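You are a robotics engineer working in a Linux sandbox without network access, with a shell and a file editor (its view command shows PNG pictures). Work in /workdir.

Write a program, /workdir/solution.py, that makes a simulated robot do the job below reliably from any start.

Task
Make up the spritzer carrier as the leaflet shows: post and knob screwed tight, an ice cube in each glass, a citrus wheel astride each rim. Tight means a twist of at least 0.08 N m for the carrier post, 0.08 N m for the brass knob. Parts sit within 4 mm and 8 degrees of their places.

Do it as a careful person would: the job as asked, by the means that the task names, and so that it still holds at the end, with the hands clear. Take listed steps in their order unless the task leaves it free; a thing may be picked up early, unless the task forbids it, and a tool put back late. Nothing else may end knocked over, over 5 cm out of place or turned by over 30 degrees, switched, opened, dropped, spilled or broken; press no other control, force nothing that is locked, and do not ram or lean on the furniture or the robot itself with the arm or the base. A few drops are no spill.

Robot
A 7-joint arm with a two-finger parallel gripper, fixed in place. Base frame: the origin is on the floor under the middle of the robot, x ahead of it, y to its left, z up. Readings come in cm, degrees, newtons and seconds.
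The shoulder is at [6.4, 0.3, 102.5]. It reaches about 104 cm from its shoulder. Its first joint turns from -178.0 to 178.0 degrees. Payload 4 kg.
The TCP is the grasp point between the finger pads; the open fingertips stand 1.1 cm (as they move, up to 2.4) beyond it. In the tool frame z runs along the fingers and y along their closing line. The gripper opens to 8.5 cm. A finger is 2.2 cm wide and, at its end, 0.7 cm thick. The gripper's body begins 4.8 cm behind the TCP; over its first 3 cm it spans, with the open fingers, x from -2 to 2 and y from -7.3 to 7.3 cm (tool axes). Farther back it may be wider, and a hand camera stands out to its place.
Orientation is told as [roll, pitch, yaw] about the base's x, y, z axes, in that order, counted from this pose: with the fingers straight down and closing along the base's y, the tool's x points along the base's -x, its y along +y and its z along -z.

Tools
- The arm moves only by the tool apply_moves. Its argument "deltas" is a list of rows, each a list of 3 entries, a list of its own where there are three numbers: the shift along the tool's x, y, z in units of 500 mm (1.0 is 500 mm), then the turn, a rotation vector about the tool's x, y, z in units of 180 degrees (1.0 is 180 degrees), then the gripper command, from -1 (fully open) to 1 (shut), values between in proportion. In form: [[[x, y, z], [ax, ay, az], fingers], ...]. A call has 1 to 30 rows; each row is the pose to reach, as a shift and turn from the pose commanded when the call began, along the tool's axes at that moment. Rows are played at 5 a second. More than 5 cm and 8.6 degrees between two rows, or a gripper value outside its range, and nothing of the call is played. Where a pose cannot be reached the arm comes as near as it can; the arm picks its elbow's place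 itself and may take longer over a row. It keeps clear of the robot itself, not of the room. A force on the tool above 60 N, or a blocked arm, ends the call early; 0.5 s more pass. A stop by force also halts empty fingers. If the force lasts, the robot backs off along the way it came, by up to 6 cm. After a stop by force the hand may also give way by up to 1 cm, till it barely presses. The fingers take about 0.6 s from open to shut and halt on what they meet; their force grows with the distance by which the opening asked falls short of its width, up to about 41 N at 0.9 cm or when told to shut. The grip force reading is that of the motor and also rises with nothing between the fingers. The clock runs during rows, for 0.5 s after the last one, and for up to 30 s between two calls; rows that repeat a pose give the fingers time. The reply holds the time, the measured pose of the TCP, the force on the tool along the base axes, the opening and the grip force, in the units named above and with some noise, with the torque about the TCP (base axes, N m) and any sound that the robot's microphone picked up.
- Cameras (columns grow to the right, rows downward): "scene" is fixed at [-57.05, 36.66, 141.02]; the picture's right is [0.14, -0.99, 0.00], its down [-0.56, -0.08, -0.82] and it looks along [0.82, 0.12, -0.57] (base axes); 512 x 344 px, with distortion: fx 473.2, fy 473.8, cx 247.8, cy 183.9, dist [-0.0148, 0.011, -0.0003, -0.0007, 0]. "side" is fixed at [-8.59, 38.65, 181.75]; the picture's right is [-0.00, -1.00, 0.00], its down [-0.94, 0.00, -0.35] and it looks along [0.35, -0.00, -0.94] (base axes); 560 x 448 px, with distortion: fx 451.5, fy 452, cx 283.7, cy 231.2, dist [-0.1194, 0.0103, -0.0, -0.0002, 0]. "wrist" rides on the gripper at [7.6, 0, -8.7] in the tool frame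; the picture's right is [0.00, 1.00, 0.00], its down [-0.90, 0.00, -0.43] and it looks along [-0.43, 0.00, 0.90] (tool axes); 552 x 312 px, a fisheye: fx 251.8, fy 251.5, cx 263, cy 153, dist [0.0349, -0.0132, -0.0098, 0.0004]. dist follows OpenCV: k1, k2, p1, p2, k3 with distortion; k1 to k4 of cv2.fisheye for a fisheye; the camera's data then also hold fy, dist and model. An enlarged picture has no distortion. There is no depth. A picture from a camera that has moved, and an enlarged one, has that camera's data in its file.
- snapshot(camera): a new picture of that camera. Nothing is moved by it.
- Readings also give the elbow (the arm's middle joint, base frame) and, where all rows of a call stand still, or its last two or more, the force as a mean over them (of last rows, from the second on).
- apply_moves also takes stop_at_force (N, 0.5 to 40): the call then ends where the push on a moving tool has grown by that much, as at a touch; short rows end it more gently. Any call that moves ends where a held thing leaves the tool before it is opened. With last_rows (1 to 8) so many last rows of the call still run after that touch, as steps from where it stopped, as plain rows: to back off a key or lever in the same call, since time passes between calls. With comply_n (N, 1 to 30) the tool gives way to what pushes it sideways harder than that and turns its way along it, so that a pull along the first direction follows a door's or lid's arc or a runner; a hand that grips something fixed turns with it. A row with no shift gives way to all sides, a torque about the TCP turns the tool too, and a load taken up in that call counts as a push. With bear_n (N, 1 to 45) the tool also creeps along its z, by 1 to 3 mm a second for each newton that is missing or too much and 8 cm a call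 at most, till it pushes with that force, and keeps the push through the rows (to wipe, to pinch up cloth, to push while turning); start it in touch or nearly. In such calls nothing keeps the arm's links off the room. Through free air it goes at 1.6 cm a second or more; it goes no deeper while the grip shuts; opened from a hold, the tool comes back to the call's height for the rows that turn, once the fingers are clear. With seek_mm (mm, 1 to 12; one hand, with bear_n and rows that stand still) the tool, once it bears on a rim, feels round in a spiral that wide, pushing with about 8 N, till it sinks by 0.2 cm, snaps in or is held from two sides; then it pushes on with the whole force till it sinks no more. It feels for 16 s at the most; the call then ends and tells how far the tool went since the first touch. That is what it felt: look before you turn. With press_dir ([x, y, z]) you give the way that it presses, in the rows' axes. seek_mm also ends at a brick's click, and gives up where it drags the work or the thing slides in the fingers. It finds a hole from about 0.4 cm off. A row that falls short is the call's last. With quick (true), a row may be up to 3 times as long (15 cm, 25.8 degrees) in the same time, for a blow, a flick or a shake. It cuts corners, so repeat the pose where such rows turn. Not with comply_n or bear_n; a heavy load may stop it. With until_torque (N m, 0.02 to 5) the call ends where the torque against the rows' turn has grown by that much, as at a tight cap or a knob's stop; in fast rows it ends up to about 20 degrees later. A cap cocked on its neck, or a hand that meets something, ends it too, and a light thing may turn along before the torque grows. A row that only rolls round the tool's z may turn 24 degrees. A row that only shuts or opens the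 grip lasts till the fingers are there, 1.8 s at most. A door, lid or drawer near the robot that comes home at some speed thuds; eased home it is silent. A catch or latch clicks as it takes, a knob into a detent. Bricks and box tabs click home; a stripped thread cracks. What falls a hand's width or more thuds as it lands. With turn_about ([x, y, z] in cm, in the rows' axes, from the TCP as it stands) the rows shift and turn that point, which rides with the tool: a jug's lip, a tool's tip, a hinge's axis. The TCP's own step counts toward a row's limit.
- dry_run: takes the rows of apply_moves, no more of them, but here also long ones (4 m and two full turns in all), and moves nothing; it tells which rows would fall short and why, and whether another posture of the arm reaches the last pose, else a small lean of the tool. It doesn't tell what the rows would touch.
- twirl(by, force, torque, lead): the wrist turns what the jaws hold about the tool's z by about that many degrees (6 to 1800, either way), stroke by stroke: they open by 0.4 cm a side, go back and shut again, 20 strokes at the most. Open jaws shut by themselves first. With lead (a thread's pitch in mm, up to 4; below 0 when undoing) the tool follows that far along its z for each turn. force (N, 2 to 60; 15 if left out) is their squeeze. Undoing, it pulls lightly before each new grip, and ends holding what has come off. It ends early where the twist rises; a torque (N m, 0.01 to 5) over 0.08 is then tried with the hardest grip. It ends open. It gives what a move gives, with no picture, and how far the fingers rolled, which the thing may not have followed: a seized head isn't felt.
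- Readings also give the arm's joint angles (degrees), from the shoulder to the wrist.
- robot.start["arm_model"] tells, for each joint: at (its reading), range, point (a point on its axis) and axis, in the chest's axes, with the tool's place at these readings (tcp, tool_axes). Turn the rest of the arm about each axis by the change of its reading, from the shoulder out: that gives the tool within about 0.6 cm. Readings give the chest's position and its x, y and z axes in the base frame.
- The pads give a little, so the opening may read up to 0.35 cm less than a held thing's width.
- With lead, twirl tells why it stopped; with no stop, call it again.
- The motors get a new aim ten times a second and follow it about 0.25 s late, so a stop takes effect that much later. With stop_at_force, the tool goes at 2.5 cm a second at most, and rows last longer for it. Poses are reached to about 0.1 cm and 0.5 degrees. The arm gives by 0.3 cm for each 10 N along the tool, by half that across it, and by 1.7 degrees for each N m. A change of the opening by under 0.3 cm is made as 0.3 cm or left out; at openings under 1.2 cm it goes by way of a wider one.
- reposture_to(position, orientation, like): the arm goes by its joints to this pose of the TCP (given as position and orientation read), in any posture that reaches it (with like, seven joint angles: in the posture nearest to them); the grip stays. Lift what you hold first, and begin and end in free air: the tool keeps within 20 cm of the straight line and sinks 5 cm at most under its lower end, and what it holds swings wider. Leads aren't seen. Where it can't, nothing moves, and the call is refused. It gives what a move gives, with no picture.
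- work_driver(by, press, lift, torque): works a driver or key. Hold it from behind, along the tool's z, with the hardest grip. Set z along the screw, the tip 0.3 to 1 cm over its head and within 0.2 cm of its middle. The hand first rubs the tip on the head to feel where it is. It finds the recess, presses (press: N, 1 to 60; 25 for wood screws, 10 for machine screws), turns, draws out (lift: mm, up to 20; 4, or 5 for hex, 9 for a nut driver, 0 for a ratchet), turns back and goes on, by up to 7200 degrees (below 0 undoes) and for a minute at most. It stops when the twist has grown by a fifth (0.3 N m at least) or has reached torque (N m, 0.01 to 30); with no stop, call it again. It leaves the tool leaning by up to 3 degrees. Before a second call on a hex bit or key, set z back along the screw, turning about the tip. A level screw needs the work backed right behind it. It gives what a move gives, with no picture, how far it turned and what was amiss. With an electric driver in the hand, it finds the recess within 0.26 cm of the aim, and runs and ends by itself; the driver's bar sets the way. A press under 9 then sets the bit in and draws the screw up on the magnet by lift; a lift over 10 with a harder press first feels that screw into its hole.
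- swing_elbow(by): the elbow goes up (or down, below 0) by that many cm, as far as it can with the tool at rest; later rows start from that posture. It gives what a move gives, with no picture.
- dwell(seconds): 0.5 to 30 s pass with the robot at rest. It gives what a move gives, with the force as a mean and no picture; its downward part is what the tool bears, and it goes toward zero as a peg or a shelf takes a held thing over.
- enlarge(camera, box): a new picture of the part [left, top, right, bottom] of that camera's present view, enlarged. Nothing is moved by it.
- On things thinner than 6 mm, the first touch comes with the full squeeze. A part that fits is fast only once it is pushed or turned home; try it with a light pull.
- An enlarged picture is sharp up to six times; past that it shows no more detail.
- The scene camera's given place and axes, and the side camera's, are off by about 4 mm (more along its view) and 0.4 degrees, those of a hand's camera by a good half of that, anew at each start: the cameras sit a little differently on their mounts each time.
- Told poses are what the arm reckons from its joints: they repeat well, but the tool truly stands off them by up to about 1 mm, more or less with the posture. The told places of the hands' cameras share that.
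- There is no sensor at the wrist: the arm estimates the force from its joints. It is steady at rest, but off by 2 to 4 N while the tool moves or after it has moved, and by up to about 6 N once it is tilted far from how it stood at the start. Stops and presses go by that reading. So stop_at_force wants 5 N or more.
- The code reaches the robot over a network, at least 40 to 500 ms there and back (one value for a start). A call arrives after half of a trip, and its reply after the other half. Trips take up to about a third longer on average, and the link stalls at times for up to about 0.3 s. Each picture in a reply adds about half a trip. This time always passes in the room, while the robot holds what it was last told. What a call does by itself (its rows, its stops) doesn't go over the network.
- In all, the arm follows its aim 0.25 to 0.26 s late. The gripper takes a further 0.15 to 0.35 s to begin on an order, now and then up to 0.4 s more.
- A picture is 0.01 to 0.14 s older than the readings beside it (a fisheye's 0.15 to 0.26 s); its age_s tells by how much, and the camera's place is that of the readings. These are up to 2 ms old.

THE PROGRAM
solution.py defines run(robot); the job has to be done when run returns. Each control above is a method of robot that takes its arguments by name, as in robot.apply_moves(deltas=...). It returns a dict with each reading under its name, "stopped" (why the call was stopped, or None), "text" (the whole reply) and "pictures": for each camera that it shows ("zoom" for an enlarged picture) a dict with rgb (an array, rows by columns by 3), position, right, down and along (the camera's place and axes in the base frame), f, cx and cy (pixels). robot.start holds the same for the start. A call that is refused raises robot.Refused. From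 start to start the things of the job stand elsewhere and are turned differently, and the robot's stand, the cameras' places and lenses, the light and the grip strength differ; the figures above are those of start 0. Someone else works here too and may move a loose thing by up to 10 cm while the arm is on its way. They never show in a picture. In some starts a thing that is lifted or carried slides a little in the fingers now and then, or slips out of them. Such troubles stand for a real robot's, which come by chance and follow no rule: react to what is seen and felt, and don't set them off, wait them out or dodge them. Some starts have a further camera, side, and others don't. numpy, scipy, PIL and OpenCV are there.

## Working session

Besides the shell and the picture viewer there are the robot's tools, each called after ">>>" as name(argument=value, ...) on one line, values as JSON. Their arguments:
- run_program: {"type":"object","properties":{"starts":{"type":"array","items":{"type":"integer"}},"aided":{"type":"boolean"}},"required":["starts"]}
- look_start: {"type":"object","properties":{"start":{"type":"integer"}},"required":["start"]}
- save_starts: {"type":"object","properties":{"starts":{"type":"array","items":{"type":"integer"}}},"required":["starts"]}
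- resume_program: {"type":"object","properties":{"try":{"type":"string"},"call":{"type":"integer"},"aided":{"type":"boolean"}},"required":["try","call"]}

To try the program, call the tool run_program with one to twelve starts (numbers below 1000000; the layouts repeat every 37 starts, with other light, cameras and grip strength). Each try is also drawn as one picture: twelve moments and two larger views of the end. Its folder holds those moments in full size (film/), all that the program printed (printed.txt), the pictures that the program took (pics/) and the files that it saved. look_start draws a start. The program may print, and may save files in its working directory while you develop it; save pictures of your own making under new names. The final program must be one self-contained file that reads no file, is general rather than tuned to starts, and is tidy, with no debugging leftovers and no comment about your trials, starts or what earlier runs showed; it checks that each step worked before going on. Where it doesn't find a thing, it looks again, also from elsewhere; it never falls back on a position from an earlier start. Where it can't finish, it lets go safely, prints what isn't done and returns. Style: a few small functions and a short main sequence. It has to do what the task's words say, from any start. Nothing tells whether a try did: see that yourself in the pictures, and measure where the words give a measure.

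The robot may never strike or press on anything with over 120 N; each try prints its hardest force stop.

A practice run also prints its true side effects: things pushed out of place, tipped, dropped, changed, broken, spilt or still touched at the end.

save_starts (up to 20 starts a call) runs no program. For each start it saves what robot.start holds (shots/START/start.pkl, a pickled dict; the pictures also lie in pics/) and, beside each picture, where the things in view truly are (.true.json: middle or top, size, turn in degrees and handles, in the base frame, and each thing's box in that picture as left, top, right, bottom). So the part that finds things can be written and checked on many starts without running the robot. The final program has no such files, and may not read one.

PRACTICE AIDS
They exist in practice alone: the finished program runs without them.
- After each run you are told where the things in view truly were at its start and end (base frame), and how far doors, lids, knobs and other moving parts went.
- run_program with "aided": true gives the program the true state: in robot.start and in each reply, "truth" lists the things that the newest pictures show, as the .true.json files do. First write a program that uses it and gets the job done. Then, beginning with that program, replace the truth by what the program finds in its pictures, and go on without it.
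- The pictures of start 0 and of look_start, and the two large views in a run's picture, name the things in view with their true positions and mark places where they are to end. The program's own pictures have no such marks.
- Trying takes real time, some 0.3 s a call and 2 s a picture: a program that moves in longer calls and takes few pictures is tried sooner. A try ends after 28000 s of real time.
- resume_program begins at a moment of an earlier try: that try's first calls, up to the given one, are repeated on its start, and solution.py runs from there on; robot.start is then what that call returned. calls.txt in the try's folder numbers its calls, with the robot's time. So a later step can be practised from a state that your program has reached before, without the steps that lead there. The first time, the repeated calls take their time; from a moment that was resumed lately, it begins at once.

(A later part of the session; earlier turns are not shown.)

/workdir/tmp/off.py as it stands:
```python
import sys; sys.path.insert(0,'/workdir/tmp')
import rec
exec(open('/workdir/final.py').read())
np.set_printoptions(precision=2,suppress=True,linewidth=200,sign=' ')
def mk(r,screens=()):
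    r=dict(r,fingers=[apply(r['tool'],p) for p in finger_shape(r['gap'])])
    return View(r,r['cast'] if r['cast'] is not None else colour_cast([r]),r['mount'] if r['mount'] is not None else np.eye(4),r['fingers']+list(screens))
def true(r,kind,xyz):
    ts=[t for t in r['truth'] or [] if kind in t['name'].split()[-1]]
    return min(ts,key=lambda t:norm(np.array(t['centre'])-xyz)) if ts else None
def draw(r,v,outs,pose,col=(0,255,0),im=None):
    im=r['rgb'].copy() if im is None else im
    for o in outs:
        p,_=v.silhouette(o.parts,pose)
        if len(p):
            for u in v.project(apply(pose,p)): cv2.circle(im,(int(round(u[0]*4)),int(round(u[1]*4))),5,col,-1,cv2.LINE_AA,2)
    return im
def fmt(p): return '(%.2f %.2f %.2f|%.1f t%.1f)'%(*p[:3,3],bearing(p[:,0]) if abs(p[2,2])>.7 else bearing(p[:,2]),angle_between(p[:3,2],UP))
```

>>> run_program(starts=[206,207,208,209,210,211,213,214,215,216,217,218])

```text
start 206: the program ran to its end; ended at 893 s after 294 calls; force stops 0; side effects: none; picture: runs/087_start206/film.png
truly, at the start (base frame, cm): spritzer carrier middle [37.4, 45.8, 76.0], turned -141.0 degrees; spritzer glass middle [9.2, 55.4, 78.2], turned -112.0 degrees; berry ice cube middle [40.5, 19.2, 75.9], turned -54.0 degrees; lime wheel middle [55.9, 35.9, 76.9], turned 24.0 degrees; spritzer glass middle [19.1, 63.4, 78.2], turned 33.0 degrees; berry ice cube middle [44.6, 14.7, 75.9], turned -50.0 degrees; lemon wheel middle [58.0, 31.1, 76.9], turned 24.0 degrees; spritzer glass middle [16.8, 38.5, 78.2], turned 53.0 degrees; berry ice cube middle [45.0, 23.2, 75.9], turned -46.0 degrees; lime wheel middle [60.1, 26.4, 76.9], turned 24.0 degrees; spritzer glass middle [27.5, 67.4, 78.2], turned -145.0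 degrees; berry ice cube middle [49.0, 18.8, 75.9], turned -42.0 degrees; lemon wheel middle [62.2, 21.6, 76.9], turned 24.0 degrees; carrier post middle [4.7, 73.3, 75.4], turned -16.0 degrees; brass knob middle [22.0, 52.0, 75.6], turned 148.0 degrees
truly, at the end (base frame, cm): spritzer carrier middle [37.4, 45.8, 76.0], turned -146.0 degrees; spritzer glass middle [38.9, 53.3, 79.4], turned -78.0 degrees; berry ice cube middle [35.9, 38.3, 77.5], turned -56.0 degrees; lime wheel middle [35.3, 35.7, 83.0], turned 79.0 degrees; spritzer glass middle [30.0, 47.3, 79.4], turned 158.0 degrees; berry ice cube middle [39.0, 53.2, 77.5], turned -146.0 degrees; lemon wheel middle [27.5, 47.7, 83.0], turned 169.0 degrees; spritzer glass middle [45.0, 44.4, 79.4], turned 87.0 degrees; berry ice cube middle [30.2, 47.2, 77.5], turned 33.0 degrees; lime wheel middle [39.4, 55.9, 83.0], turned 79.0 degrees; spritzer glass middle [35.9, 38.4, 79.4], turned -112.0 degrees; berry ice cube middle [45.0, 44.4, 77.5], turned -149.0 degrees; lemon wheel middle [47.6, 43.9, 83.0], turned -12.0 degrees; carrier post middle [37.4, 45.8, 83.6], turned 133.0 degrees; brass knob middle [37.4, 45.8, 91.0], turned 156.0 degrees; leaflet middle [54.8, 63.8, 87.3], turned -44.0 degrees
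14 done 492 s  [] c 0.13/-0 c 0.23/0 c 0.08/0 c 0.05/-3 w 0.13/0 w 0.22/0 w 0.15/0 w 0.14/-1

start 207: the program ran to its end; ended at 977 s after 315 calls; force stops 0; side effects: none; picture: runs/087_start207/film.png
truly, at the start (base frame, cm): spritzer carrier middle [49.6, 40.3, 76.0], turned 123.0 degrees; spritzer glass middle [30.5, 29.7, 78.2], turned 129.0 degrees; berry ice cube middle [51.7, 13.8, 75.9], turned -60.0 degrees; lime wheel middle [63.6, 24.1, 76.9], turned 65.0 degrees; spritzer glass middle [8.9, 52.7, 78.2], turned -160.0 degrees; berry ice cube middle [55.3, 9.0, 75.9], turned -56.0 degrees; lemon wheel middle [68.3, 21.9, 76.9], turned 65.0 degrees; spritzer glass middle [34.5, 48.9, 78.2], turned -45.0 degrees; berry ice cube middle [56.6, 17.4, 75.9], turned -52.0 degrees; lime wheel middle [73.0, 19.7, 76.9], turned 65.0 degrees; spritzer glass middle [30.4, 58.1, 78.2], turned 44.0 degrees; berry ice cube middle [60.1, 12.5, 75.9], turned -48.0 degrees; lemon wheel middle [77.8, 17.6, 76.9], turned 65.0 degrees; carrier post middle [22.9, 66.5, 75.4], turned 87.0 degrees; brass knob middle [40.9, 61.9, 75.6], turned -10.0 degrees; ice dish middle [55.9, 13.2, 74.6], turned -54.0 degrees
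truly, at the end (base frame, cm): spritzer carrier middle [49.5, 40.3, 76.0], turned 120.0 degrees; spritzer glass middle [42.3, 42.3, 79.4], turned -112.0 degrees; berry ice cube middle [57.1, 38.3, 77.5], turned -148.0 degrees; lime wheel middle [59.7, 37.7, 83.0], turned -15.0 degrees; spritzer glass middle [51.6, 47.7, 79.4], turned 153.0 degrees; berry ice cube middle [51.4, 47.7, 77.5], turned -60.0 degrees; lemon wheel middle [52.2, 50.3, 83.0], turned 75.0 degrees; spritzer glass middle [57.0, 38.3, 79.4], turned 180.0 degrees; berry ice cube middle [42.3, 42.4, 77.5], turned -60.0 degrees; lime wheel middle [39.7, 43.0, 83.0], turned 165.0 degrees; spritzer glass middle [47.6, 32.9, 79.4], turned 161.0 degrees; berry ice cube middle [47.6, 32.9, 77.5], turned -60.0 degrees; lemon wheel middle [46.9, 30.3, 83.0], turned 75.0 degrees; carrier post middle [49.5, 40.3, 83.6], turned -70.0 degrees; brass knob middle [49.5, 40.3, 91.0], turned 80.0 degrees; leaflet middle [62.5, 63.8, 87.3], turned -44.0 degrees
14 done 549 s  ['turn_ice'] c 0.10/1 c 0.04/0 c 0.14/4 c 0.15/-0 w 0.11/-0 w 0.01/-0 w 0.08/0 w 0.06/-0

start 208: the program ran to its end; ended at 1004 s after 374 calls; force stops 0; side effects: none; picture: runs/087_start208/film.png
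truly, at the start (base frame, cm): spritzer carrier middle [46.4, 46.4, 76.0], turned 135.0 degrees; spritzer glass middle [21.8, 38.4, 78.2], turned 64.0 degrees; berry ice cube middle [48.1, 22.5, 75.9], turned -54.0 degrees; lime wheel middle [60.7, 31.4, 76.9], turned 56.0 degrees; spritzer glass middle [15.9, 44.7, 78.2], turned 52.0 degrees; berry ice cube middle [52.2, 18.0, 75.9], turned -50.0 degrees; lemon wheel middle [65.0, 28.4, 76.9], turned 56.0 degrees; spritzer glass middle [33.9, 32.3, 78.2], turned -168.0 degrees; berry ice cube middle [52.6, 26.5, 75.9], turned -46.0 degrees; lime wheel middle [69.3, 25.5, 76.9], turned 56.0 degrees; spritzer glass middle [40.6, 72.8, 78.2], turned -28.0 degrees; berry ice cube middle [56.6, 22.1, 75.9], turned -42.0 degrees; lemon wheel middle [73.6, 22.6, 76.9], turned 56.0 degrees; carrier post middle [27.8, 57.1, 75.4], turned -154.0 degrees; brass knob middle [23.2, 64.3, 75.6], turned -70.0 degrees; ice dish middle [52.4, 22.3, 74.6], turned -48.0 degrees
truly, at the end (base frame, cm): spritzer carrier middle [46.3, 46.5, 76.0], turned 130.0 degrees; spritzer glass middle [54.0, 45.9, 79.4], turned -46.0 degrees; berry ice cube middle [38.8, 47.0, 77.5], turned -50.0 degrees; lime wheel middle [56.7, 45.6, 83.0], turned -5.0 degrees; spritzer glass middle [38.8, 47.1, 79.4], turned 109.0 degrees; berry ice cube middle [54.0, 45.7, 77.5], turned 132.0 degrees; lemon wheel middle [47.2, 56.8, 83.0], turned 85.0 degrees; spritzer glass middle [47.1, 54.2, 79.4], turned 142.0 degrees; berry ice cube middle [45.5, 38.9, 77.5], turned 37.0 degrees; lime wheel middle [36.0, 47.3, 83.0], turned 175.0 degrees; spritzer glass middle [45.6, 39.0, 79.4], turned 11.0 degrees; berry ice cube middle [47.0, 54.1, 77.5],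 turned -142.0 degrees; lemon wheel middle [45.3, 36.2, 83.0], turned 85.0 degrees; carrier post middle [46.3, 46.5, 83.6], turned 140.0 degrees; brass knob middle [46.3, 46.5, 91.0], turned 36.0 degrees; leaflet middle [69.2, 56.8, 87.3], turned -43.0 degrees
14 done 569 s  ['knob:close_on the knob is not in the fingers', 'centre_ice', 'turn_ice'] c 0.15/1 c 0.22/-3 c 0.11/2 c 0.03/-2 w 0.11/0 w 0.20/-0 w 0.03/0 w 0.07/0

start 209: the program ran to its end; ended at 1085 s after 387 calls; force stops 0; side effects: none; picture: runs/087_start209/film.png
truly, at the start (base frame, cm): spritzer carrier middle [41.2, 47.6, 76.0], turned 104.0 degrees; spritzer glass middle [8.7, 62.0, 78.2], turned 116.0 degrees; berry ice cube middle [46.3, 19.7, 75.9], turned -33.0 degrees; lime wheel middle [60.4, 36.1, 76.9], turned 49.0 degrees; spritzer glass middle [30.2, 31.8, 78.2], turned 140.0 degrees; berry ice cube middle [51.7, 17.0, 75.9], turned -29.0 degrees; lemon wheel middle [64.3, 32.6, 76.9], turned 49.0 degrees; spritzer glass middle [18.5, 57.9, 78.2], turned -171.0 degrees; berry ice cube middle [49.0, 25.0, 75.9], turned -25.0 degrees; lime wheel middle [68.2, 29.2, 76.9], turned 49.0 degrees; spritzer glass middle [19.8, 76.1, 78.2], turned 71.0 degrees; berry ice cube middle [54.4, 22.3, 75.9], turned -21.0 degrees; lemon wheel middle [72.1, 25.8, 76.9], turned 49.0 degrees; carrier post middle [26.3, 69.8, 75.4], turned 36.0 degrees; brass knob middle [12.0, 48.1, 75.6], turned -136.0 degrees; ice dish middle [50.3, 21.0, 74.6], turned -27.0 degrees
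truly, at the end (base frame, cm): spritzer carrier middle [41.1, 47.7, 76.0], turned 103.0 degrees; spritzer glass middle [34.7, 51.9, 79.4], turned 128.0 degrees; berry ice cube middle [37.1, 41.3, 77.5], turned 12.0 degrees; lime wheel middle [49.9, 42.2, 83.0], turned -33.0 degrees; spritzer glass middle [45.2, 54.1, 79.4], turned -122.0 degrees; berry ice cube middle [47.5, 43.8, 77.5], turned -78.0 degrees; lemon wheel middle [46.6, 56.4, 83.0], turned 58.0 degrees; spritzer glass middle [47.6, 43.7, 79.4], turned -69.0 degrees; berry ice cube middle [34.9, 51.9, 77.5], turned -77.0 degrees; lime wheel middle [32.4, 53.3, 83.0], turned 147.0 degrees; spritzer glass middle [37.1, 41.3, 79.4], turned -17.0 degrees; berry ice cube middle [45.2, 54.0, 77.5], turned -77.0 degrees; lemon wheel middle [35.6, 39.0, 83.0], turned 57.0 degrees; carrier post middle [41.1, 47.7, 83.6], turned 151.0 degrees; brass knob middle [41.1, 47.7, 91.0], turned -4.0 degrees; leaflet middle [56.2, 69.2, 87.3], turned -42.0 degrees
14 done 595 s  ['glass:sight the glass is no longer where it was', 'centre_ice', 'turn_ice'] c 0.16/1 c 0.03/-0 c 0.21/1 c 0.10/0 w 0.05/-0 w 0.09/-0 w 0.04/0 w 0.13/0

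start 210: the program ran to its end; ended at 1128 s after 378 calls; force stops 0; side effects: none; picture: runs/087_start210/film.png
truly, at the start (base frame, cm): spritzer carrier middle [47.6, 36.4, 76.0], turned -45.0 degrees; spritzer glass middle [23.1, 51.5, 78.2], turned 135.0 degrees; berry ice cube middle [58.7, 14.1, 75.9], turned -41.0 degrees; lime wheel middle [68.1, 35.1, 76.9], turned 27.0 degrees; spritzer glass middle [13.0, 59.5, 78.2], turned -130.0 degrees; berry ice cube middle [63.6, 10.7, 75.9], turned -37.0 degrees; lemon wheel middle [70.5, 30.4, 76.9], turned 27.0 degrees; spritzer glass middle [38.1, 61.8, 78.2], turned 43.0 degrees; berry ice cube middle [62.1, 19.0, 75.9], turned -33.0 degrees; lime wheel middle [72.9, 25.8, 76.9], turned 27.0 degrees; spritzer glass middle [35.5, 74.7, 78.2], turned -122.0 degrees; berry ice cube middle [67.0, 15.6, 75.9], turned -29.0 degrees; lemon wheel middle [75.3, 21.2, 76.9], turned 27.0 degrees; carrier post middle [58.9, 46.7, 75.4], turned 124.0 degrees; brass knob middle [39.9, 53.1, 75.6], turned -166.0 degrees
truly, at the end (base frame, cm): spritzer carrier middle [47.4, 36.4, 76.0], turned -53.0 degrees; spritzer glass middle [48.5, 44.0, 79.4], turned 172.0 degrees; berry ice cube middle [39.8, 37.5, 77.5], turned 38.0 degrees; lime wheel middle [57.7, 35.2, 83.0], turned -8.0 degrees; spritzer glass middle [55.0, 35.5, 79.4], turned -93.0 degrees; berry ice cube middle [55.0, 35.5, 77.5], turned 129.0 degrees; lemon wheel middle [46.1, 26.2, 83.0], turned -98.0 degrees; spritzer glass middle [39.9, 37.5, 79.4], turned 22.0 degrees; berry ice cube middle [46.5, 29.0, 77.5], turned 41.0 degrees; lime wheel middle [37.2, 37.9, 83.0], turned 172.0 degrees; spritzer glass middle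 [46.4, 28.9, 79.4], turned -40.0 degrees; berry ice cube middle [48.4, 44.0, 77.5], turned -51.0 degrees; lemon wheel middle [48.8, 46.7, 83.0], turned 83.0 degrees; carrier post middle [47.4, 36.4, 83.6], turned 137.0 degrees; brass knob middle [47.4, 36.4, 91.0], turned -141.0 degrees; leaflet middle [64.3, 61.1, 87.3], turned -45.0 degrees
14 done 592 s  ['knob:close_on the knob is not in the fingers', 'centre_ice'] c 0.09/1 c 0.13/3 c 0.09/4 c 0.11/2 w 0.03/0 w 0.05/0 w 0.12/-0 w 0.09/0

start 211: the program ran to its end; ended at 1185 s after 400 calls; force stops 0; side effects: none; picture: runs/087_start211/film.png
truly, at the start (base frame, cm): spritzer carrier middle [40.2, 47.3, 76.0], turned 129.0 degrees; spritzer glass middle [38.4, 25.1, 78.2], turned -146.0 degrees; berry ice cube middle [42.9, 13.4, 75.9], turned -36.0 degrees; lime wheel middle [52.6, 29.5, 76.9], turned 40.0 degrees; spritzer glass middle [18.0, 34.6, 78.2], turned -96.0 degrees; berry ice cube middle [48.1, 10.4, 75.9], turned -32.0 degrees; lemon wheel middle [56.0, 25.5, 76.9], turned 40.0 degrees; spritzer glass middle [5.4, 50.8, 78.2], turned 31.0 degrees; berry ice cube middle [45.9, 18.6, 75.9], turned -28.0 degrees; lime wheel middle [59.3, 21.6, 76.9], turned 40.0 degrees; spritzer glass middle [14.5, 56.9, 78.2], turned 28.0 degrees; berry ice cube middle [51.1, 15.7, 75.9], turned -24.0 degrees; lemon wheel middle [62.7, 17.6, 76.9], turned 40.0 degrees; carrier post middle [27.3, 38.8, 75.4], turned 152.0 degrees; brass knob middle [28.8, 79.2, 75.6], turned -99.0 degrees
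truly, at the end (base frame, cm): spritzer carrier middle [40.1, 47.3, 76.0], turned 124.0 degrees; spritzer glass middle [47.6, 45.7, 79.4], turned 157.0 degrees; berry ice cube middle [38.7, 39.8, 77.5], turned 37.0 degrees; lime wheel middle [50.2, 45.3, 83.0], turned -12.0 degrees; spritzer glass middle [38.6, 39.9, 79.4], turned 28.0 degrees; berry ice cube middle [32.6, 48.7, 77.5], turned 124.0 degrees; lemon wheel middle [38.1, 37.2, 83.0], turned 79.0 degrees; spritzer glass middle [41.5, 54.9, 79.4], turned 158.0 degrees; berry ice cube middle [47.6, 45.9, 77.5], turned 33.0 degrees; lime wheel middle [30.0, 49.3, 83.0], turned 169.0 degrees; spritzer glass middle [32.7, 48.7, 79.4], turned 61.0 degrees; berry ice cube middle [41.5, 54.8, 77.5], turned -145.0 degrees; lemon wheel middle [42.1, 57.4, 83.0], turned 79.0 degrees; carrier post middle [40.1, 47.3, 83.6], turned -56.0 degrees; brass knob middle [40.1, 47.3, 91.0], turned -36.0 degrees; leaflet middle [56.1, 63.4, 87.3], turned -45.0 degrees
14 done 626 s  ['glass:close_on something is in the way of the glass', 'centre_ice'] c 0.08/1 c 0.08/3 c 0.06/0 c 0.10/1 w 0.06/-0 w 0.07/0 w 0.03/-1 w 0.08/-0

start 213: the program ran to its end; ended at 1130 s after 422 calls; force stops 0; side effects: none; picture: runs/087_start213/film.png
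truly, at the start (base frame, cm): spritzer carrier middle [43.7, 40.2, 76.0], turned -44.0 degrees; spritzer glass middle [36.3, 58.4, 78.2], turned 50.0 degrees; berry ice cube middle [47.7, 14.6, 75.9], turned -50.0 degrees; lime wheel middle [62.0, 26.4, 76.9], turned 50.0 degrees; spritzer glass middle [12.2, 57.6, 78.2], turned -34.0 degrees; berry ice cube middle [52.0, 10.4, 75.9], turned -46.0 degrees; lemon wheel middle [66.0, 23.0, 76.9], turned 50.0 degrees; spritzer glass middle [32.7, 29.0, 78.2], turned 6.0 degrees; berry ice cube middle [51.9, 18.9, 75.9], turned -42.0 degrees; lime wheel middle [69.9, 19.7, 76.9], turned 50.0 degrees; spritzer glass middle [26.0, 65.2, 78.2], turned 111.0 degrees; berry ice cube middle [56.2, 14.7, 75.9], turned -38.0 degrees; lemon wheel middle [73.9, 16.3, 76.9], turned 50.0 degrees; carrier post middle [27.2, 43.5, 75.4], turned 45.0 degrees; brass knob middle [24.0, 55.3, 75.6], turned 77.0 degrees; ice dish middle [52.0, 14.7, 74.6], turned -44.0 degrees
truly, at the end (base frame, cm): spritzer carrier middle [43.7, 40.2, 76.0], turned -46.0 degrees; spritzer glass middle [36.1, 40.2, 79.4], turned 5.0 degrees; berry ice cube middle [43.6, 32.6, 77.5], turned 46.0 degrees; lime wheel middle [54.1, 40.0, 83.0], turned -1.0 degrees; spritzer glass middle [43.8, 47.8, 79.4], turned -86.0 degrees; berry ice cube middle [51.2, 40.1, 77.5], turned -44.0 degrees; lemon wheel middle [43.9, 50.5, 83.0], turned 89.0 degrees; spritzer glass middle [51.3, 40.2, 79.4], turned 52.0 degrees; berry ice cube middle [36.2, 40.2, 77.5], turned -45.0 degrees; lime wheel middle [33.5, 40.4, 83.0], turned 180.0 degrees; spritzer glass middle [43.7, 32.6, 79.4], turned 124.0 degrees; berry ice cube middle [43.8, 47.8, 77.5], turned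 -135.0 degrees; lemon wheel middle [43.6, 29.8, 83.0], turned -91.0 degrees; carrier post middle [43.7, 40.2, 83.6], turned 143.0 degrees; brass knob middle [43.7, 40.2, 91.0], turned 173.0 degrees; leaflet middle [63.5, 59.9, 87.3], turned -38.0 degrees
14 done 636 s  ['centre_ice', 'turn_ice', 'centre_ice', 'centre_ice'] c 0.09/1 c 0.06/1 c 0.16/3 c 0.03/0 w 0.16/0 w 0.03/-0 w 0.04/0 w 0.11/-0

start 214: the program ran to its end; ended at 1049 s after 386 calls; force stops 0; side effects: none; picture: runs/087_start214/film.png
truly, at the start (base frame, cm): spritzer carrier middle [32.8, 42.3, 76.0], turned -40.0 degrees; spritzer glass middle [16.5, 54.2, 78.2], turned -123.0 degrees; berry ice cube middle [44.1, 13.9, 75.9], turned -50.0 degrees; lime wheel middle [54.9, 25.5, 76.9], turned 62.0 degrees; spritzer glass middle [11.9, 45.1, 78.2], turned -34.0 degrees; berry ice cube middle [48.4, 9.7, 75.9], turned -46.0 degrees; lemon wheel middle [59.5, 23.1, 76.9], turned 62.0 degrees; spritzer glass middle [36.6, 23.2, 78.2], turned 33.0 degrees; berry ice cube middle [48.2, 18.2, 75.9], turned -42.0 degrees; lime wheel middle [64.1, 20.7, 76.9], turned 62.0 degrees; spritzer glass middle [16.6, 35.6, 78.2], turned 45.0 degrees; berry ice cube middle [52.5, 14.1, 75.9], turned -38.0 degrees; lemon wheel middle [68.7, 18.2, 76.9], turned 62.0 degrees; carrier post middle [33.2, 68.2, 75.4], turned 31.0 degrees; brass knob middle [3.4, 58.1, 75.6], turned 12.0 degrees; ice dish middle [48.3, 14.0, 74.6], turned -44.0 degrees
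truly, at the end (base frame, cm): spritzer carrier middle [32.8, 42.4, 76.0], turned -48.0 degrees; spritzer glass middle [40.4, 42.0, 79.4], turned 8.0 degrees; berry ice cube middle [32.4, 34.7, 77.5], turned 42.0 degrees; lime wheel middle [43.1, 41.9, 83.0], turned -2.0 degrees; spritzer glass middle [33.1, 50.1, 79.4], turned 103.0 degrees; berry ice cube middle [25.2, 42.7, 77.5], turned 132.0 degrees; lemon wheel middle [33.3, 52.7, 83.0], turned 87.0 degrees; spritzer glass middle [25.3, 42.8, 79.4], turned -15.0 degrees; berry ice cube middle [40.6, 42.0, 77.5], turned -142.0 degrees; lime wheel middle [22.6, 42.8, 83.0], turned -3.0 degrees; spritzer glass middle [32.5, 34.7, 79.4], turned -8.0 degrees; berry ice cube middle [33.2, 50.0, 77.5], turned -47.0 degrees; lemon wheel middle [32.4, 32.1, 83.0], turned -93.0 degrees; carrier post middle [32.8, 42.4, 83.6], turned 162.0 degrees; brass knob middle [32.8, 42.4, 91.0], turned 145.0 degrees; leaflet middle [65.3, 51.9, 87.3], turned -49.0 degrees
14 done 584 s  ['seek', 'glass:close_on the glass is not in the fingers', 'turn_ice'] c 0.05/0 c 0.10/-1 c 0.21/-4 c 0.05/1 w 0.11/-0 w 0.08/-0 w 0.05/0 w 0.04/-0

start 215: the program ran to its end; ended at 1058 s after 310 calls; force stops 0; side effects: none; picture: runs/087_start215/film.png
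truly, at the start (base frame, cm): spritzer carrier middle [44.6, 54.1, 76.0], turned 42.0 degrees; spritzer glass middle [33.0, 38.9, 78.2], turned -84.0 degrees; berry ice cube middle [48.5, 27.0, 75.9], turned -75.0 degrees; lime wheel middle [60.8, 41.5, 76.9], turned 36.0 degrees; spritzer glass middle [23.5, 81.5, 78.2], turned -178.0 degrees; berry ice cube middle [50.6, 21.4, 75.9], turned -71.0 degrees; lemon wheel middle [63.8, 37.3, 76.9], turned 36.0 degrees; spritzer glass middle [28.2, 69.0, 78.2], turned -177.0 degrees; berry ice cube middle [54.0, 29.1, 75.9], turned -67.0 degrees; lime wheel middle [66.9, 33.1, 76.9], turned 36.0 degrees; spritzer glass middle [18.0, 66.1, 78.2], turned 53.0 degrees; berry ice cube middle [56.2, 23.5, 75.9], turned -63.0 degrees; lemon wheel middle [69.9, 28.9, 76.9], turned 36.0 degrees; carrier post middle [35.7, 75.1, 75.4], turned 137.0 degrees; brass knob middle [24.0, 47.2, 75.6], turned -166.0 degrees; ice dish middle [52.3, 25.2, 74.6], turned -69.0 degrees
truly, at the end (base frame, cm): spritzer carrier middle [44.4, 54.2, 76.0], turned 32.0 degrees; spritzer glass middle [33.0, 38.9, 78.2], turned -84.0 degrees; berry ice cube middle [48.5, 27.0, 75.9], turned -75.0 degrees; lime wheel middle [60.8, 41.5, 76.9], turned 36.0 degrees; spritzer glass middle [23.5, 81.5, 78.2], turned -178.0 degrees; berry ice cube middle [50.6, 21.4, 75.9], turned -71.0 degrees; lemon wheel middle [63.8, 37.3, 76.9], turned 36.0 degrees; spritzer glass middle [28.2, 69.0, 78.2], turned -177.0 degrees; berry ice cube middle [54.0, 29.1, 75.9], turned -67.0 degrees; lime wheel middle [66.9, 33.1, 76.9], turned 36.0 degrees; spritzer glass middle [18.0, 66.1, 78.2], turned 53.0 degrees; berry ice cube middle [56.2, 23.5, 75.9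], turned -63.0 degrees; lemon wheel middle [69.9, 28.9, 76.9], turned 36.0 degrees; carrier post middle [44.4, 54.2, 83.6], turned 163.0 degrees; brass knob middle [44.4, 54.2, 91.0], turned -112.0 degrees; leaflet middle [60.7, 72.0, 87.3], turned -45.0 degrees
2 done 689 s  ['knob:fill the knob is not in the fingers', 'knob:close_on the knob is not in the fingers', 'make_room', 'glass:make_room the glass is out of reach', 'make_room', 'glass:make_room the glass is out of reach', 'make_room', 'glass:make_room the glass is out of reach', 'make_room', 'glass:make_room the glass is out of reach', 'make_room', 'glass:make_room the glass is out of reach', 'make_room', 'glass:make_room the glass is out of reach']

start 216: the program ran to its end; ended at 940 s after 333 calls; force stops 0; side effects: none; picture: runs/087_start216/film.png
truly, at the start (base frame, cm): spritzer carrier middle [35.8, 37.7, 76.0], turned -54.0 degrees; spritzer glass middle [9.8, 47.2, 78.2], turned 100.0 degrees; berry ice cube middle [44.0, 15.7, 75.9], turned -52.0 degrees; lime wheel middle [56.7, 32.3, 76.9], turned 25.0 degrees; spritzer glass middle [23.1, 59.6, 78.2], turned 126.0 degrees; berry ice cube middle [48.2, 11.4, 75.9], turned -48.0 degrees; lemon wheel middle [58.8, 27.6, 76.9], turned 25.0 degrees; spritzer glass middle [2.4, 60.4, 78.2], turned -157.0 degrees; berry ice cube middle [48.3, 19.9, 75.9], turned -44.0 degrees; lime wheel middle [61.0, 22.9, 76.9], turned 25.0 degrees; spritzer glass middle [21.5, 48.1, 78.2], turned 42.0 degrees; berry ice cube middle [52.5, 15.5, 75.9], turned -40.0 degrees; lemon wheel middle [63.2, 18.2, 76.9], turned 25.0 degrees; carrier post middle [17.0, 74.0, 75.4], turned -52.0 degrees; brass knob middle [14.4,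 32.4, 75.6], turned -101.0 degrees; leaflet middle [55.7, 57.0, 87.3], turned -45.0 degrees
truly, at the end (base frame, cm): spritzer carrier middle [35.7, 37.8, 76.0], turned -55.0 degrees; spritzer glass middle [43.2, 36.4, 79.4], turned 135.0 degrees; berry ice cube middle [34.3, 30.3, 77.5], turned -58.0 degrees; lime wheel middle [25.5, 39.6, 83.0], turned 170.0 degrees; spritzer glass middle [34.4, 30.2, 79.4], turned 71.0 degrees; berry ice cube middle [37.1, 45.3, 77.5], turned -57.0 degrees; lemon wheel middle [37.5, 48.0, 83.0], turned 80.0 degrees; spritzer glass middle [28.2, 39.1, 79.4], turned -54.0 degrees; berry ice cube middle [28.3, 39.1, 77.5], turned 35.0 degrees; lime wheel middle [45.9, 35.9, 83.0], turned -11.0 degrees; spritzer glass middle [37.1, 45.3, 79.4], turned 152.0 degrees; berry ice cube middle [43.2, 36.3, 77.5], turned 122.0 degrees; lemon wheel middle [33.9, 27.6, 83.0], turned -100.0 degrees; carrier post middle [35.7, 37.8, 83.6], turned 176.0 degrees; brass knob middle [35.7, 37.8, 91.0], turned 29.0 degrees; leaflet middle [55.7, 57.0, 87.3], turned -45.0 degrees
14 done 509 s  ['centre_ice', 'turn_ice'] c 0.10/1 c 0.07/-4 c 0.11/-5 c 0.06/-2 w 0.03/0 w 0.03/-0 w 0.05/-0 w 0.04/0

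start 217: the program ran to its end; ended at 1021 s after 374 calls; force stops 0; side effects: none; picture: runs/087_start217/film.png
truly, at the start (base frame, cm): spritzer carrier middle [34.5, 44.2, 76.0], turned -57.0 degrees; spritzer glass middle [25.4, 23.3, 78.2], turned 107.0 degrees; berry ice cube middle [36.6, 15.5, 75.9], turned -56.0 degrees; lime wheel middle [51.0, 33.4, 76.9], turned 44.0 degrees; spritzer glass middle [-2.5, 54.1, 78.2], turned -27.0 degrees; berry ice cube middle [40.4, 10.9, 75.9], turned -52.0 degrees; lemon wheel middle [54.6, 29.7, 76.9], turned 44.0 degrees; spritzer glass middle [5.0, 41.2, 78.2], turned 155.0 degrees; berry ice cube middle [41.2, 19.4, 75.9], turned -48.0 degrees; lime wheel middle [58.3, 25.9, 76.9], turned 44.0 degrees; spritzer glass middle [9.8, 61.9, 78.2], turned -12.0 degrees; berry ice cube middle [45.0, 14.8, 75.9], turned -44.0 degrees; lemon wheel middle [61.9, 22.2, 76.9], turned 44.0 degrees; carrier post middle [12.4, 77.0, 75.4], turned -65.0 degrees; brass knob middle [14.3, 33.5, 75.6], turned -146.0 degrees; ice dish middle [40.8, 15.1, 74.6], turned -50.0 degrees
truly, at the end (base frame, cm): spritzer carrier middle [34.4, 44.1, 76.0], turned -65.0 degrees; spritzer glass middle [31.8, 36.9, 79.4], turned 41.0 degrees; berry ice cube middle [31.9, 36.9, 77.5], turned -155.0 degrees; lime wheel middle [44.1, 40.6, 83.0], turned -22.0 degrees; spritzer glass middle [37.2, 51.3, 79.4], turned 109.0 degrees; berry ice cube middle [27.4, 46.7, 77.5], turned 119.0 degrees; lemon wheel middle [38.1, 53.9, 83.0], turned 70.0 degrees; spritzer glass middle [41.5, 41.5, 79.4], turned -175.0 degrees; berry ice cube middle [41.5, 41.6, 77.5], turned -66.0 degrees; lime wheel middle [24.7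, 47.7, 83.0], turned 160.0 degrees; spritzer glass middle [27.2, 46.8, 79.4], turned 102.0 degrees; berry ice cube middle [37.2, 51.3, 77.5], turned -156.0 degrees; lemon wheel middle [30.8, 34.4, 83.0], turned 70.0 degrees; carrier post middle [34.4, 44.1, 83.6], turned 154.0 degrees; brass knob middle [34.4, 44.1, 91.0], turned -15.0 degrees; leaflet middle [50.1, 61.4, 87.3], turned -45.0 degrees
14 done 577 s  ['centre_ice', 'turn_ice', 'centre_ice', 'turn_ice'] c 0.12/4 c 0.15/1 c 0.13/-0 c 0.01/-1 w 0.06/0 w 0.10/1 w 0.13/-1 w 0.10/0

start 218: the program ran to its end; ended at 1113 s after 427 calls; force stops 0; side effects: none; picture: runs/087_start218/film.png
truly, at the start (base frame, cm): spritzer carrier middle [36.6, 37.6, 76.0], turned -142.0 degrees; spritzer glass middle [7.1, 52.5, 78.2], turned -70.0 degrees; berry ice cube middle [41.3, 15.8, 75.9], turned -49.0 degrees; lime wheel middle [55.7, 32.9, 76.9], turned 38.0 degrees; spritzer glass middle [24.1, 61.8, 78.2], turned -88.0 degrees; berry ice cube middle [45.7, 11.7, 75.9], turned -45.0 degrees; lemon wheel middle [58.9, 28.7, 76.9], turned 38.0 degrees; spritzer glass middle [31.2, 79.3, 78.2], turned -7.0 degrees; berry ice cube middle [45.4, 20.2, 75.9], turned -41.0 degrees; lime wheel middle [62.1, 24.6, 76.9], turned 38.0 degrees; spritzer glass middle [10.5, 67.7, 78.2], turned 9.0 degrees; berry ice cube middle [49.8, 16.1, 75.9], turned -37.0 degrees; lemon wheel middle [65.3, 20.5, 76.9], turned 38.0 degrees; carrier post middle [27.7, 51.2, 75.4], turned -116.0 degrees; brass knob middle [15.7, 41.4, 75.6], turned -8.0 degrees; ice dish middle [45.6, 16.0, 74.6], turned -43.0 degrees
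truly, at the end (base frame, cm): spritzer carrier middle [36.5, 37.5, 76.0], turned -147.0 degrees; spritzer glass middle [38.2, 45.0, 79.4], turned -36.0 degrees; berry ice cube middle [35.0, 30.1, 77.5], turned 33.0 degrees; lime wheel middle [38.7, 47.7, 83.0], turned 78.0 degrees; spritzer glass middle [44.0, 36.0, 79.4], turned 35.0 degrees; berry ice cube middle [29.1, 39.1, 77.5], turned -147.0 degrees; lemon wheel middle [46.7, 35.5, 83.0], turned -12.0 degrees; spritzer glass middle [35.0, 30.1, 79.4], turned 42.0 degrees; berry ice cube middle [44.1, 36.0, 77.5], turned -57.0 degrees; lime wheel middle [34.5, 27.4, 83.0], turned -102.0 degrees; spritzer glass middle [29.1, 39.1, 79.4], turned -72.0 degrees; berry ice cube middle [38.2, 45.1, 77.5], turned -59.0 degrees; lemon wheel middle [26.4, 39.6, 83.0], turned 168.0 degrees; carrier post middle [36.5, 37.5, 83.6], turned -147.0 degrees; brass knob middle [36.5, 37.5, 91.0], turned 117.0 degrees; leaflet middle [59.0, 60.7, 87.3], turned -46.0 degrees
14 done 627 s  ['post:close_on the post is not in the fingers', 'centre_ice', 'centre_ice', 'turn_ice'] c 0.04/-2 c 0.01/-0 c 0.10/0 c 0.03/0 w 0.04/-0 w 0.08/0 w 0.06/0 w 0.06/0
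```

```bash
cd /workdir; grep -n -E "survey|====|TROUBLE|make_room|close_on" runs/087_start215/log.txt | cut -c1-900 | head -24; cat tmp/sc.py
```

```text
1:survey 
32:-> survey mount [-0.19 -0.25  0.22 -0.09  0.21 -0.02] carrier (44.60 54.14 74.00|42.0 t0.0) post(40.58 70.52 75.51|137.0 t91.2) cube(54.02 29.26 74.50|24.1 t0.0) cube(48.44 27.07 74.50|14.4 t0.0) cube(56.22 23.66 74.50|27.8 t0.0) cube(50.62 21.48 74.50|20.6 t0.0) lemon(69.95 28.94 76.95|34.9 t0.0) lime(60.84 41.64 76.95|35.8 t0.0) lemon(63.88 37.38 76.95|37.6 t0.0) lime(66.92 33.18 76.95|36.1 t0.0) knob(23.97 47.31 74.00|0.0 t0.0) glass(32.96 38.94 74.00|0.0 t0.0) glass(17.97 66.15 74.00|0.0 t0.0) glass(28.21 69.00 74.00|0.0 t0.0) glass(23.53 81.58 74.00|0.0 t0.0) leaflet(54.07 65.32 74.00|-45.0 t0.0)
33:fill ==== post (44.60 54.14 76.80|42.0 t0.0)
34: close_on post (40.58 70.52 75.51|137.0 t91.2) cost 11.3 (0.7, 0.4, 2.96, 3.76, 90, 5, False, 0, 0)
51: close_on post (29.81 60.68 75.50|-143.0 t91.0) cost 2.4 (6.5, 0.5, 1.76, 2.8600000000000003, -60, 0, True, 0, 0)
90:fill ==== knob (44.52 54.18 89.30|38.8 t0.0)
91: close_on knob (23.97 47.31 74.00|0.0 t0.0) cost 1.2 (2.2, 1.2, 3.74, 5.6, 0, 0, True, 0, 0)
100: TROUBLE in fill the knob is not in the fingers
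105:survey 
154:-> survey mount [-0.19 -0.25  0.22 -0.09  0.21 -0.02] carrier (44.51 54.19 74.00|38.8 t0.0) cube(54.04 29.25 74.50|23.9 t0.0) cube(48.46 27.05 74.50|15.7 t0.0) cube(56.25 23.65 74.50|27.5 t0.0) cube(50.65 21.47 74.50|19.7 t0.0) lemon(69.95 29.02 76.95|35.4 t0.0) lime(60.81 41.68 76.95|36.9 t0.0) lemon(63.87 37.42 76.95|37.0 t0.0) lime(66.90 33.24 76.95|37.1 t0.0) glass(32.95 38.94 74.00|0.0 t0.0) glass(17.98 66.16 74.00|0.0 t0.0) glass(28.22 69.01 74.00|0.0 t0.0) glass(23.54 81.60 74.00|0.0 t0.0) knob(23.84 48.03 74.00|0.0 t0.0) leaflet(54.07 65.32 74.00|-45.0 t0.0)
155:fill ==== knob (44.51 54.19 89.30|38.8 t0.0)
156: close_on knob (23.84 48.03 74.00|0.0 t0.0) cost 1.2 (2.2, 1.2, 3.74, 5.6, 0, 0, True, 0, 0)
165:  TROUBLE in close_on the knob is not in the fingers
170:survey 
219:-> survey mount [-0.19 -0.25  0.22 -0.09  0.21 -0.02] carrier (44.50 54.17 74.00|38.8 t0.0) cube(54.03 29.27 74.50|23.7 t0.0) cube(48.44 27.08 74.50|15.9 t0.0) cube(56.23 23.67 74.50|27.6 t0.0) cube(50.63 21.49 74.50|19.4 t0.0) lemon(69.94 28.98 76.95|35.7 t0.0) lime(60.81 41.67 76.95|36.8 t0.0) lemon(63.88 37.41 76.95|36.7 t0.0) lime(66.90 33.21 76.95|36.9 t0.0) glass(32.95 38.95 74.00|0.0 t0.0) glass(17.97 66.17 74.00|0.0 t0.0) glass(28.21 69.02 74.00|0.0 t0.0) glass(23.54 81.61 74.00|0.0 t0.0) knob(20.77 57.01 74.00|0.0 t0.0) leaflet(54.07 65.32 74.00|-45.0 t0.0)
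220:fill ==== knob (44.50 54.17 89.30|38.8 t0.0)
221: close_on knob (20.77 57.01 74.00|0.0 t0.0) cost 1.2 (2.2, 1.2, 3.74, 5.6, 0, 0, True, 0, 0)
263:fill ==== glass (46.17 61.71 75.20|31.6 t0.0)
264: make_room 
265:  TROUBLE in make_room the glass is out of reach
270:survey 
303:-> survey mount [-0.19 -0.25  0.22 -0.09  0.21 -0.02] carrier (44.37 54.29 74.00|31.6 t0.0) cube(54.03 29.27 74.50|23.5 t0.0) cube(48.44 27.09 74.50|15.8 t0.0) cube(56.23 23.68 74.50|27.4 t0.0) cube(50.62 21.50 74.50|19.3 t0.0) lemon(69.91 28.98 76.95|35.5 t0.0) lime(60.81 41.67 76.95|36.5 t0.0) lemon(63.86 37.41 76.95|36.5 t0.0) lime(66.87 33.22 76.95|37.0 t0.0) glass(32.96 38.95 74.00|0.0 t0.0) glass(17.97 66.14 74.00|0.0 t0.0) glass(28.21 68.99 74.00|0.0 t0.0) glass(23.51 81.58 74.00|0.0 t0.0) leaflet(54.07 65.32 74.00|-45.0 t0.0)
304:fill ==== glass (46.14 61.70 75.20|31.6 t0.0)
305: make_room 
# rebuild a scene from a log's survey line
exec(open('/workdir/tmp/off.py').read())
import re,pickle,time
def arm_for(start=0):
    return Kinematics(pickle.load(open('/workdir/shots/%d/start.pkl'%start,'rb')))
def scene_from(line):
    things=[]
    for k,x,y,z,yaw,t in re.findall(r'(\w+) ?\((-?[\d.]+) (-?[\d.]+) (-?[\d.]+)\|(-?[\d.]+) t([\d.]+)\)',line):
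        x,y,z,yaw,t=map(float,(x,y,z,yaw,t)); k={'lime':'wheel','lemon':'wheel'}.get(k,k)
        pose=shift(x,y,z)@turn('z',yaw)@turn('y',t)
        th=Thing(k,pose,LOOKS[k]); things.append(th)
        if k in SUPPORTS: things.append(Thing(SUPPORTS[k],pose))
    return things
def survey_lines(run): return [l for l in open('/workdir/runs/%s/log.txt'%run) if l.startswith('-> survey')]
```

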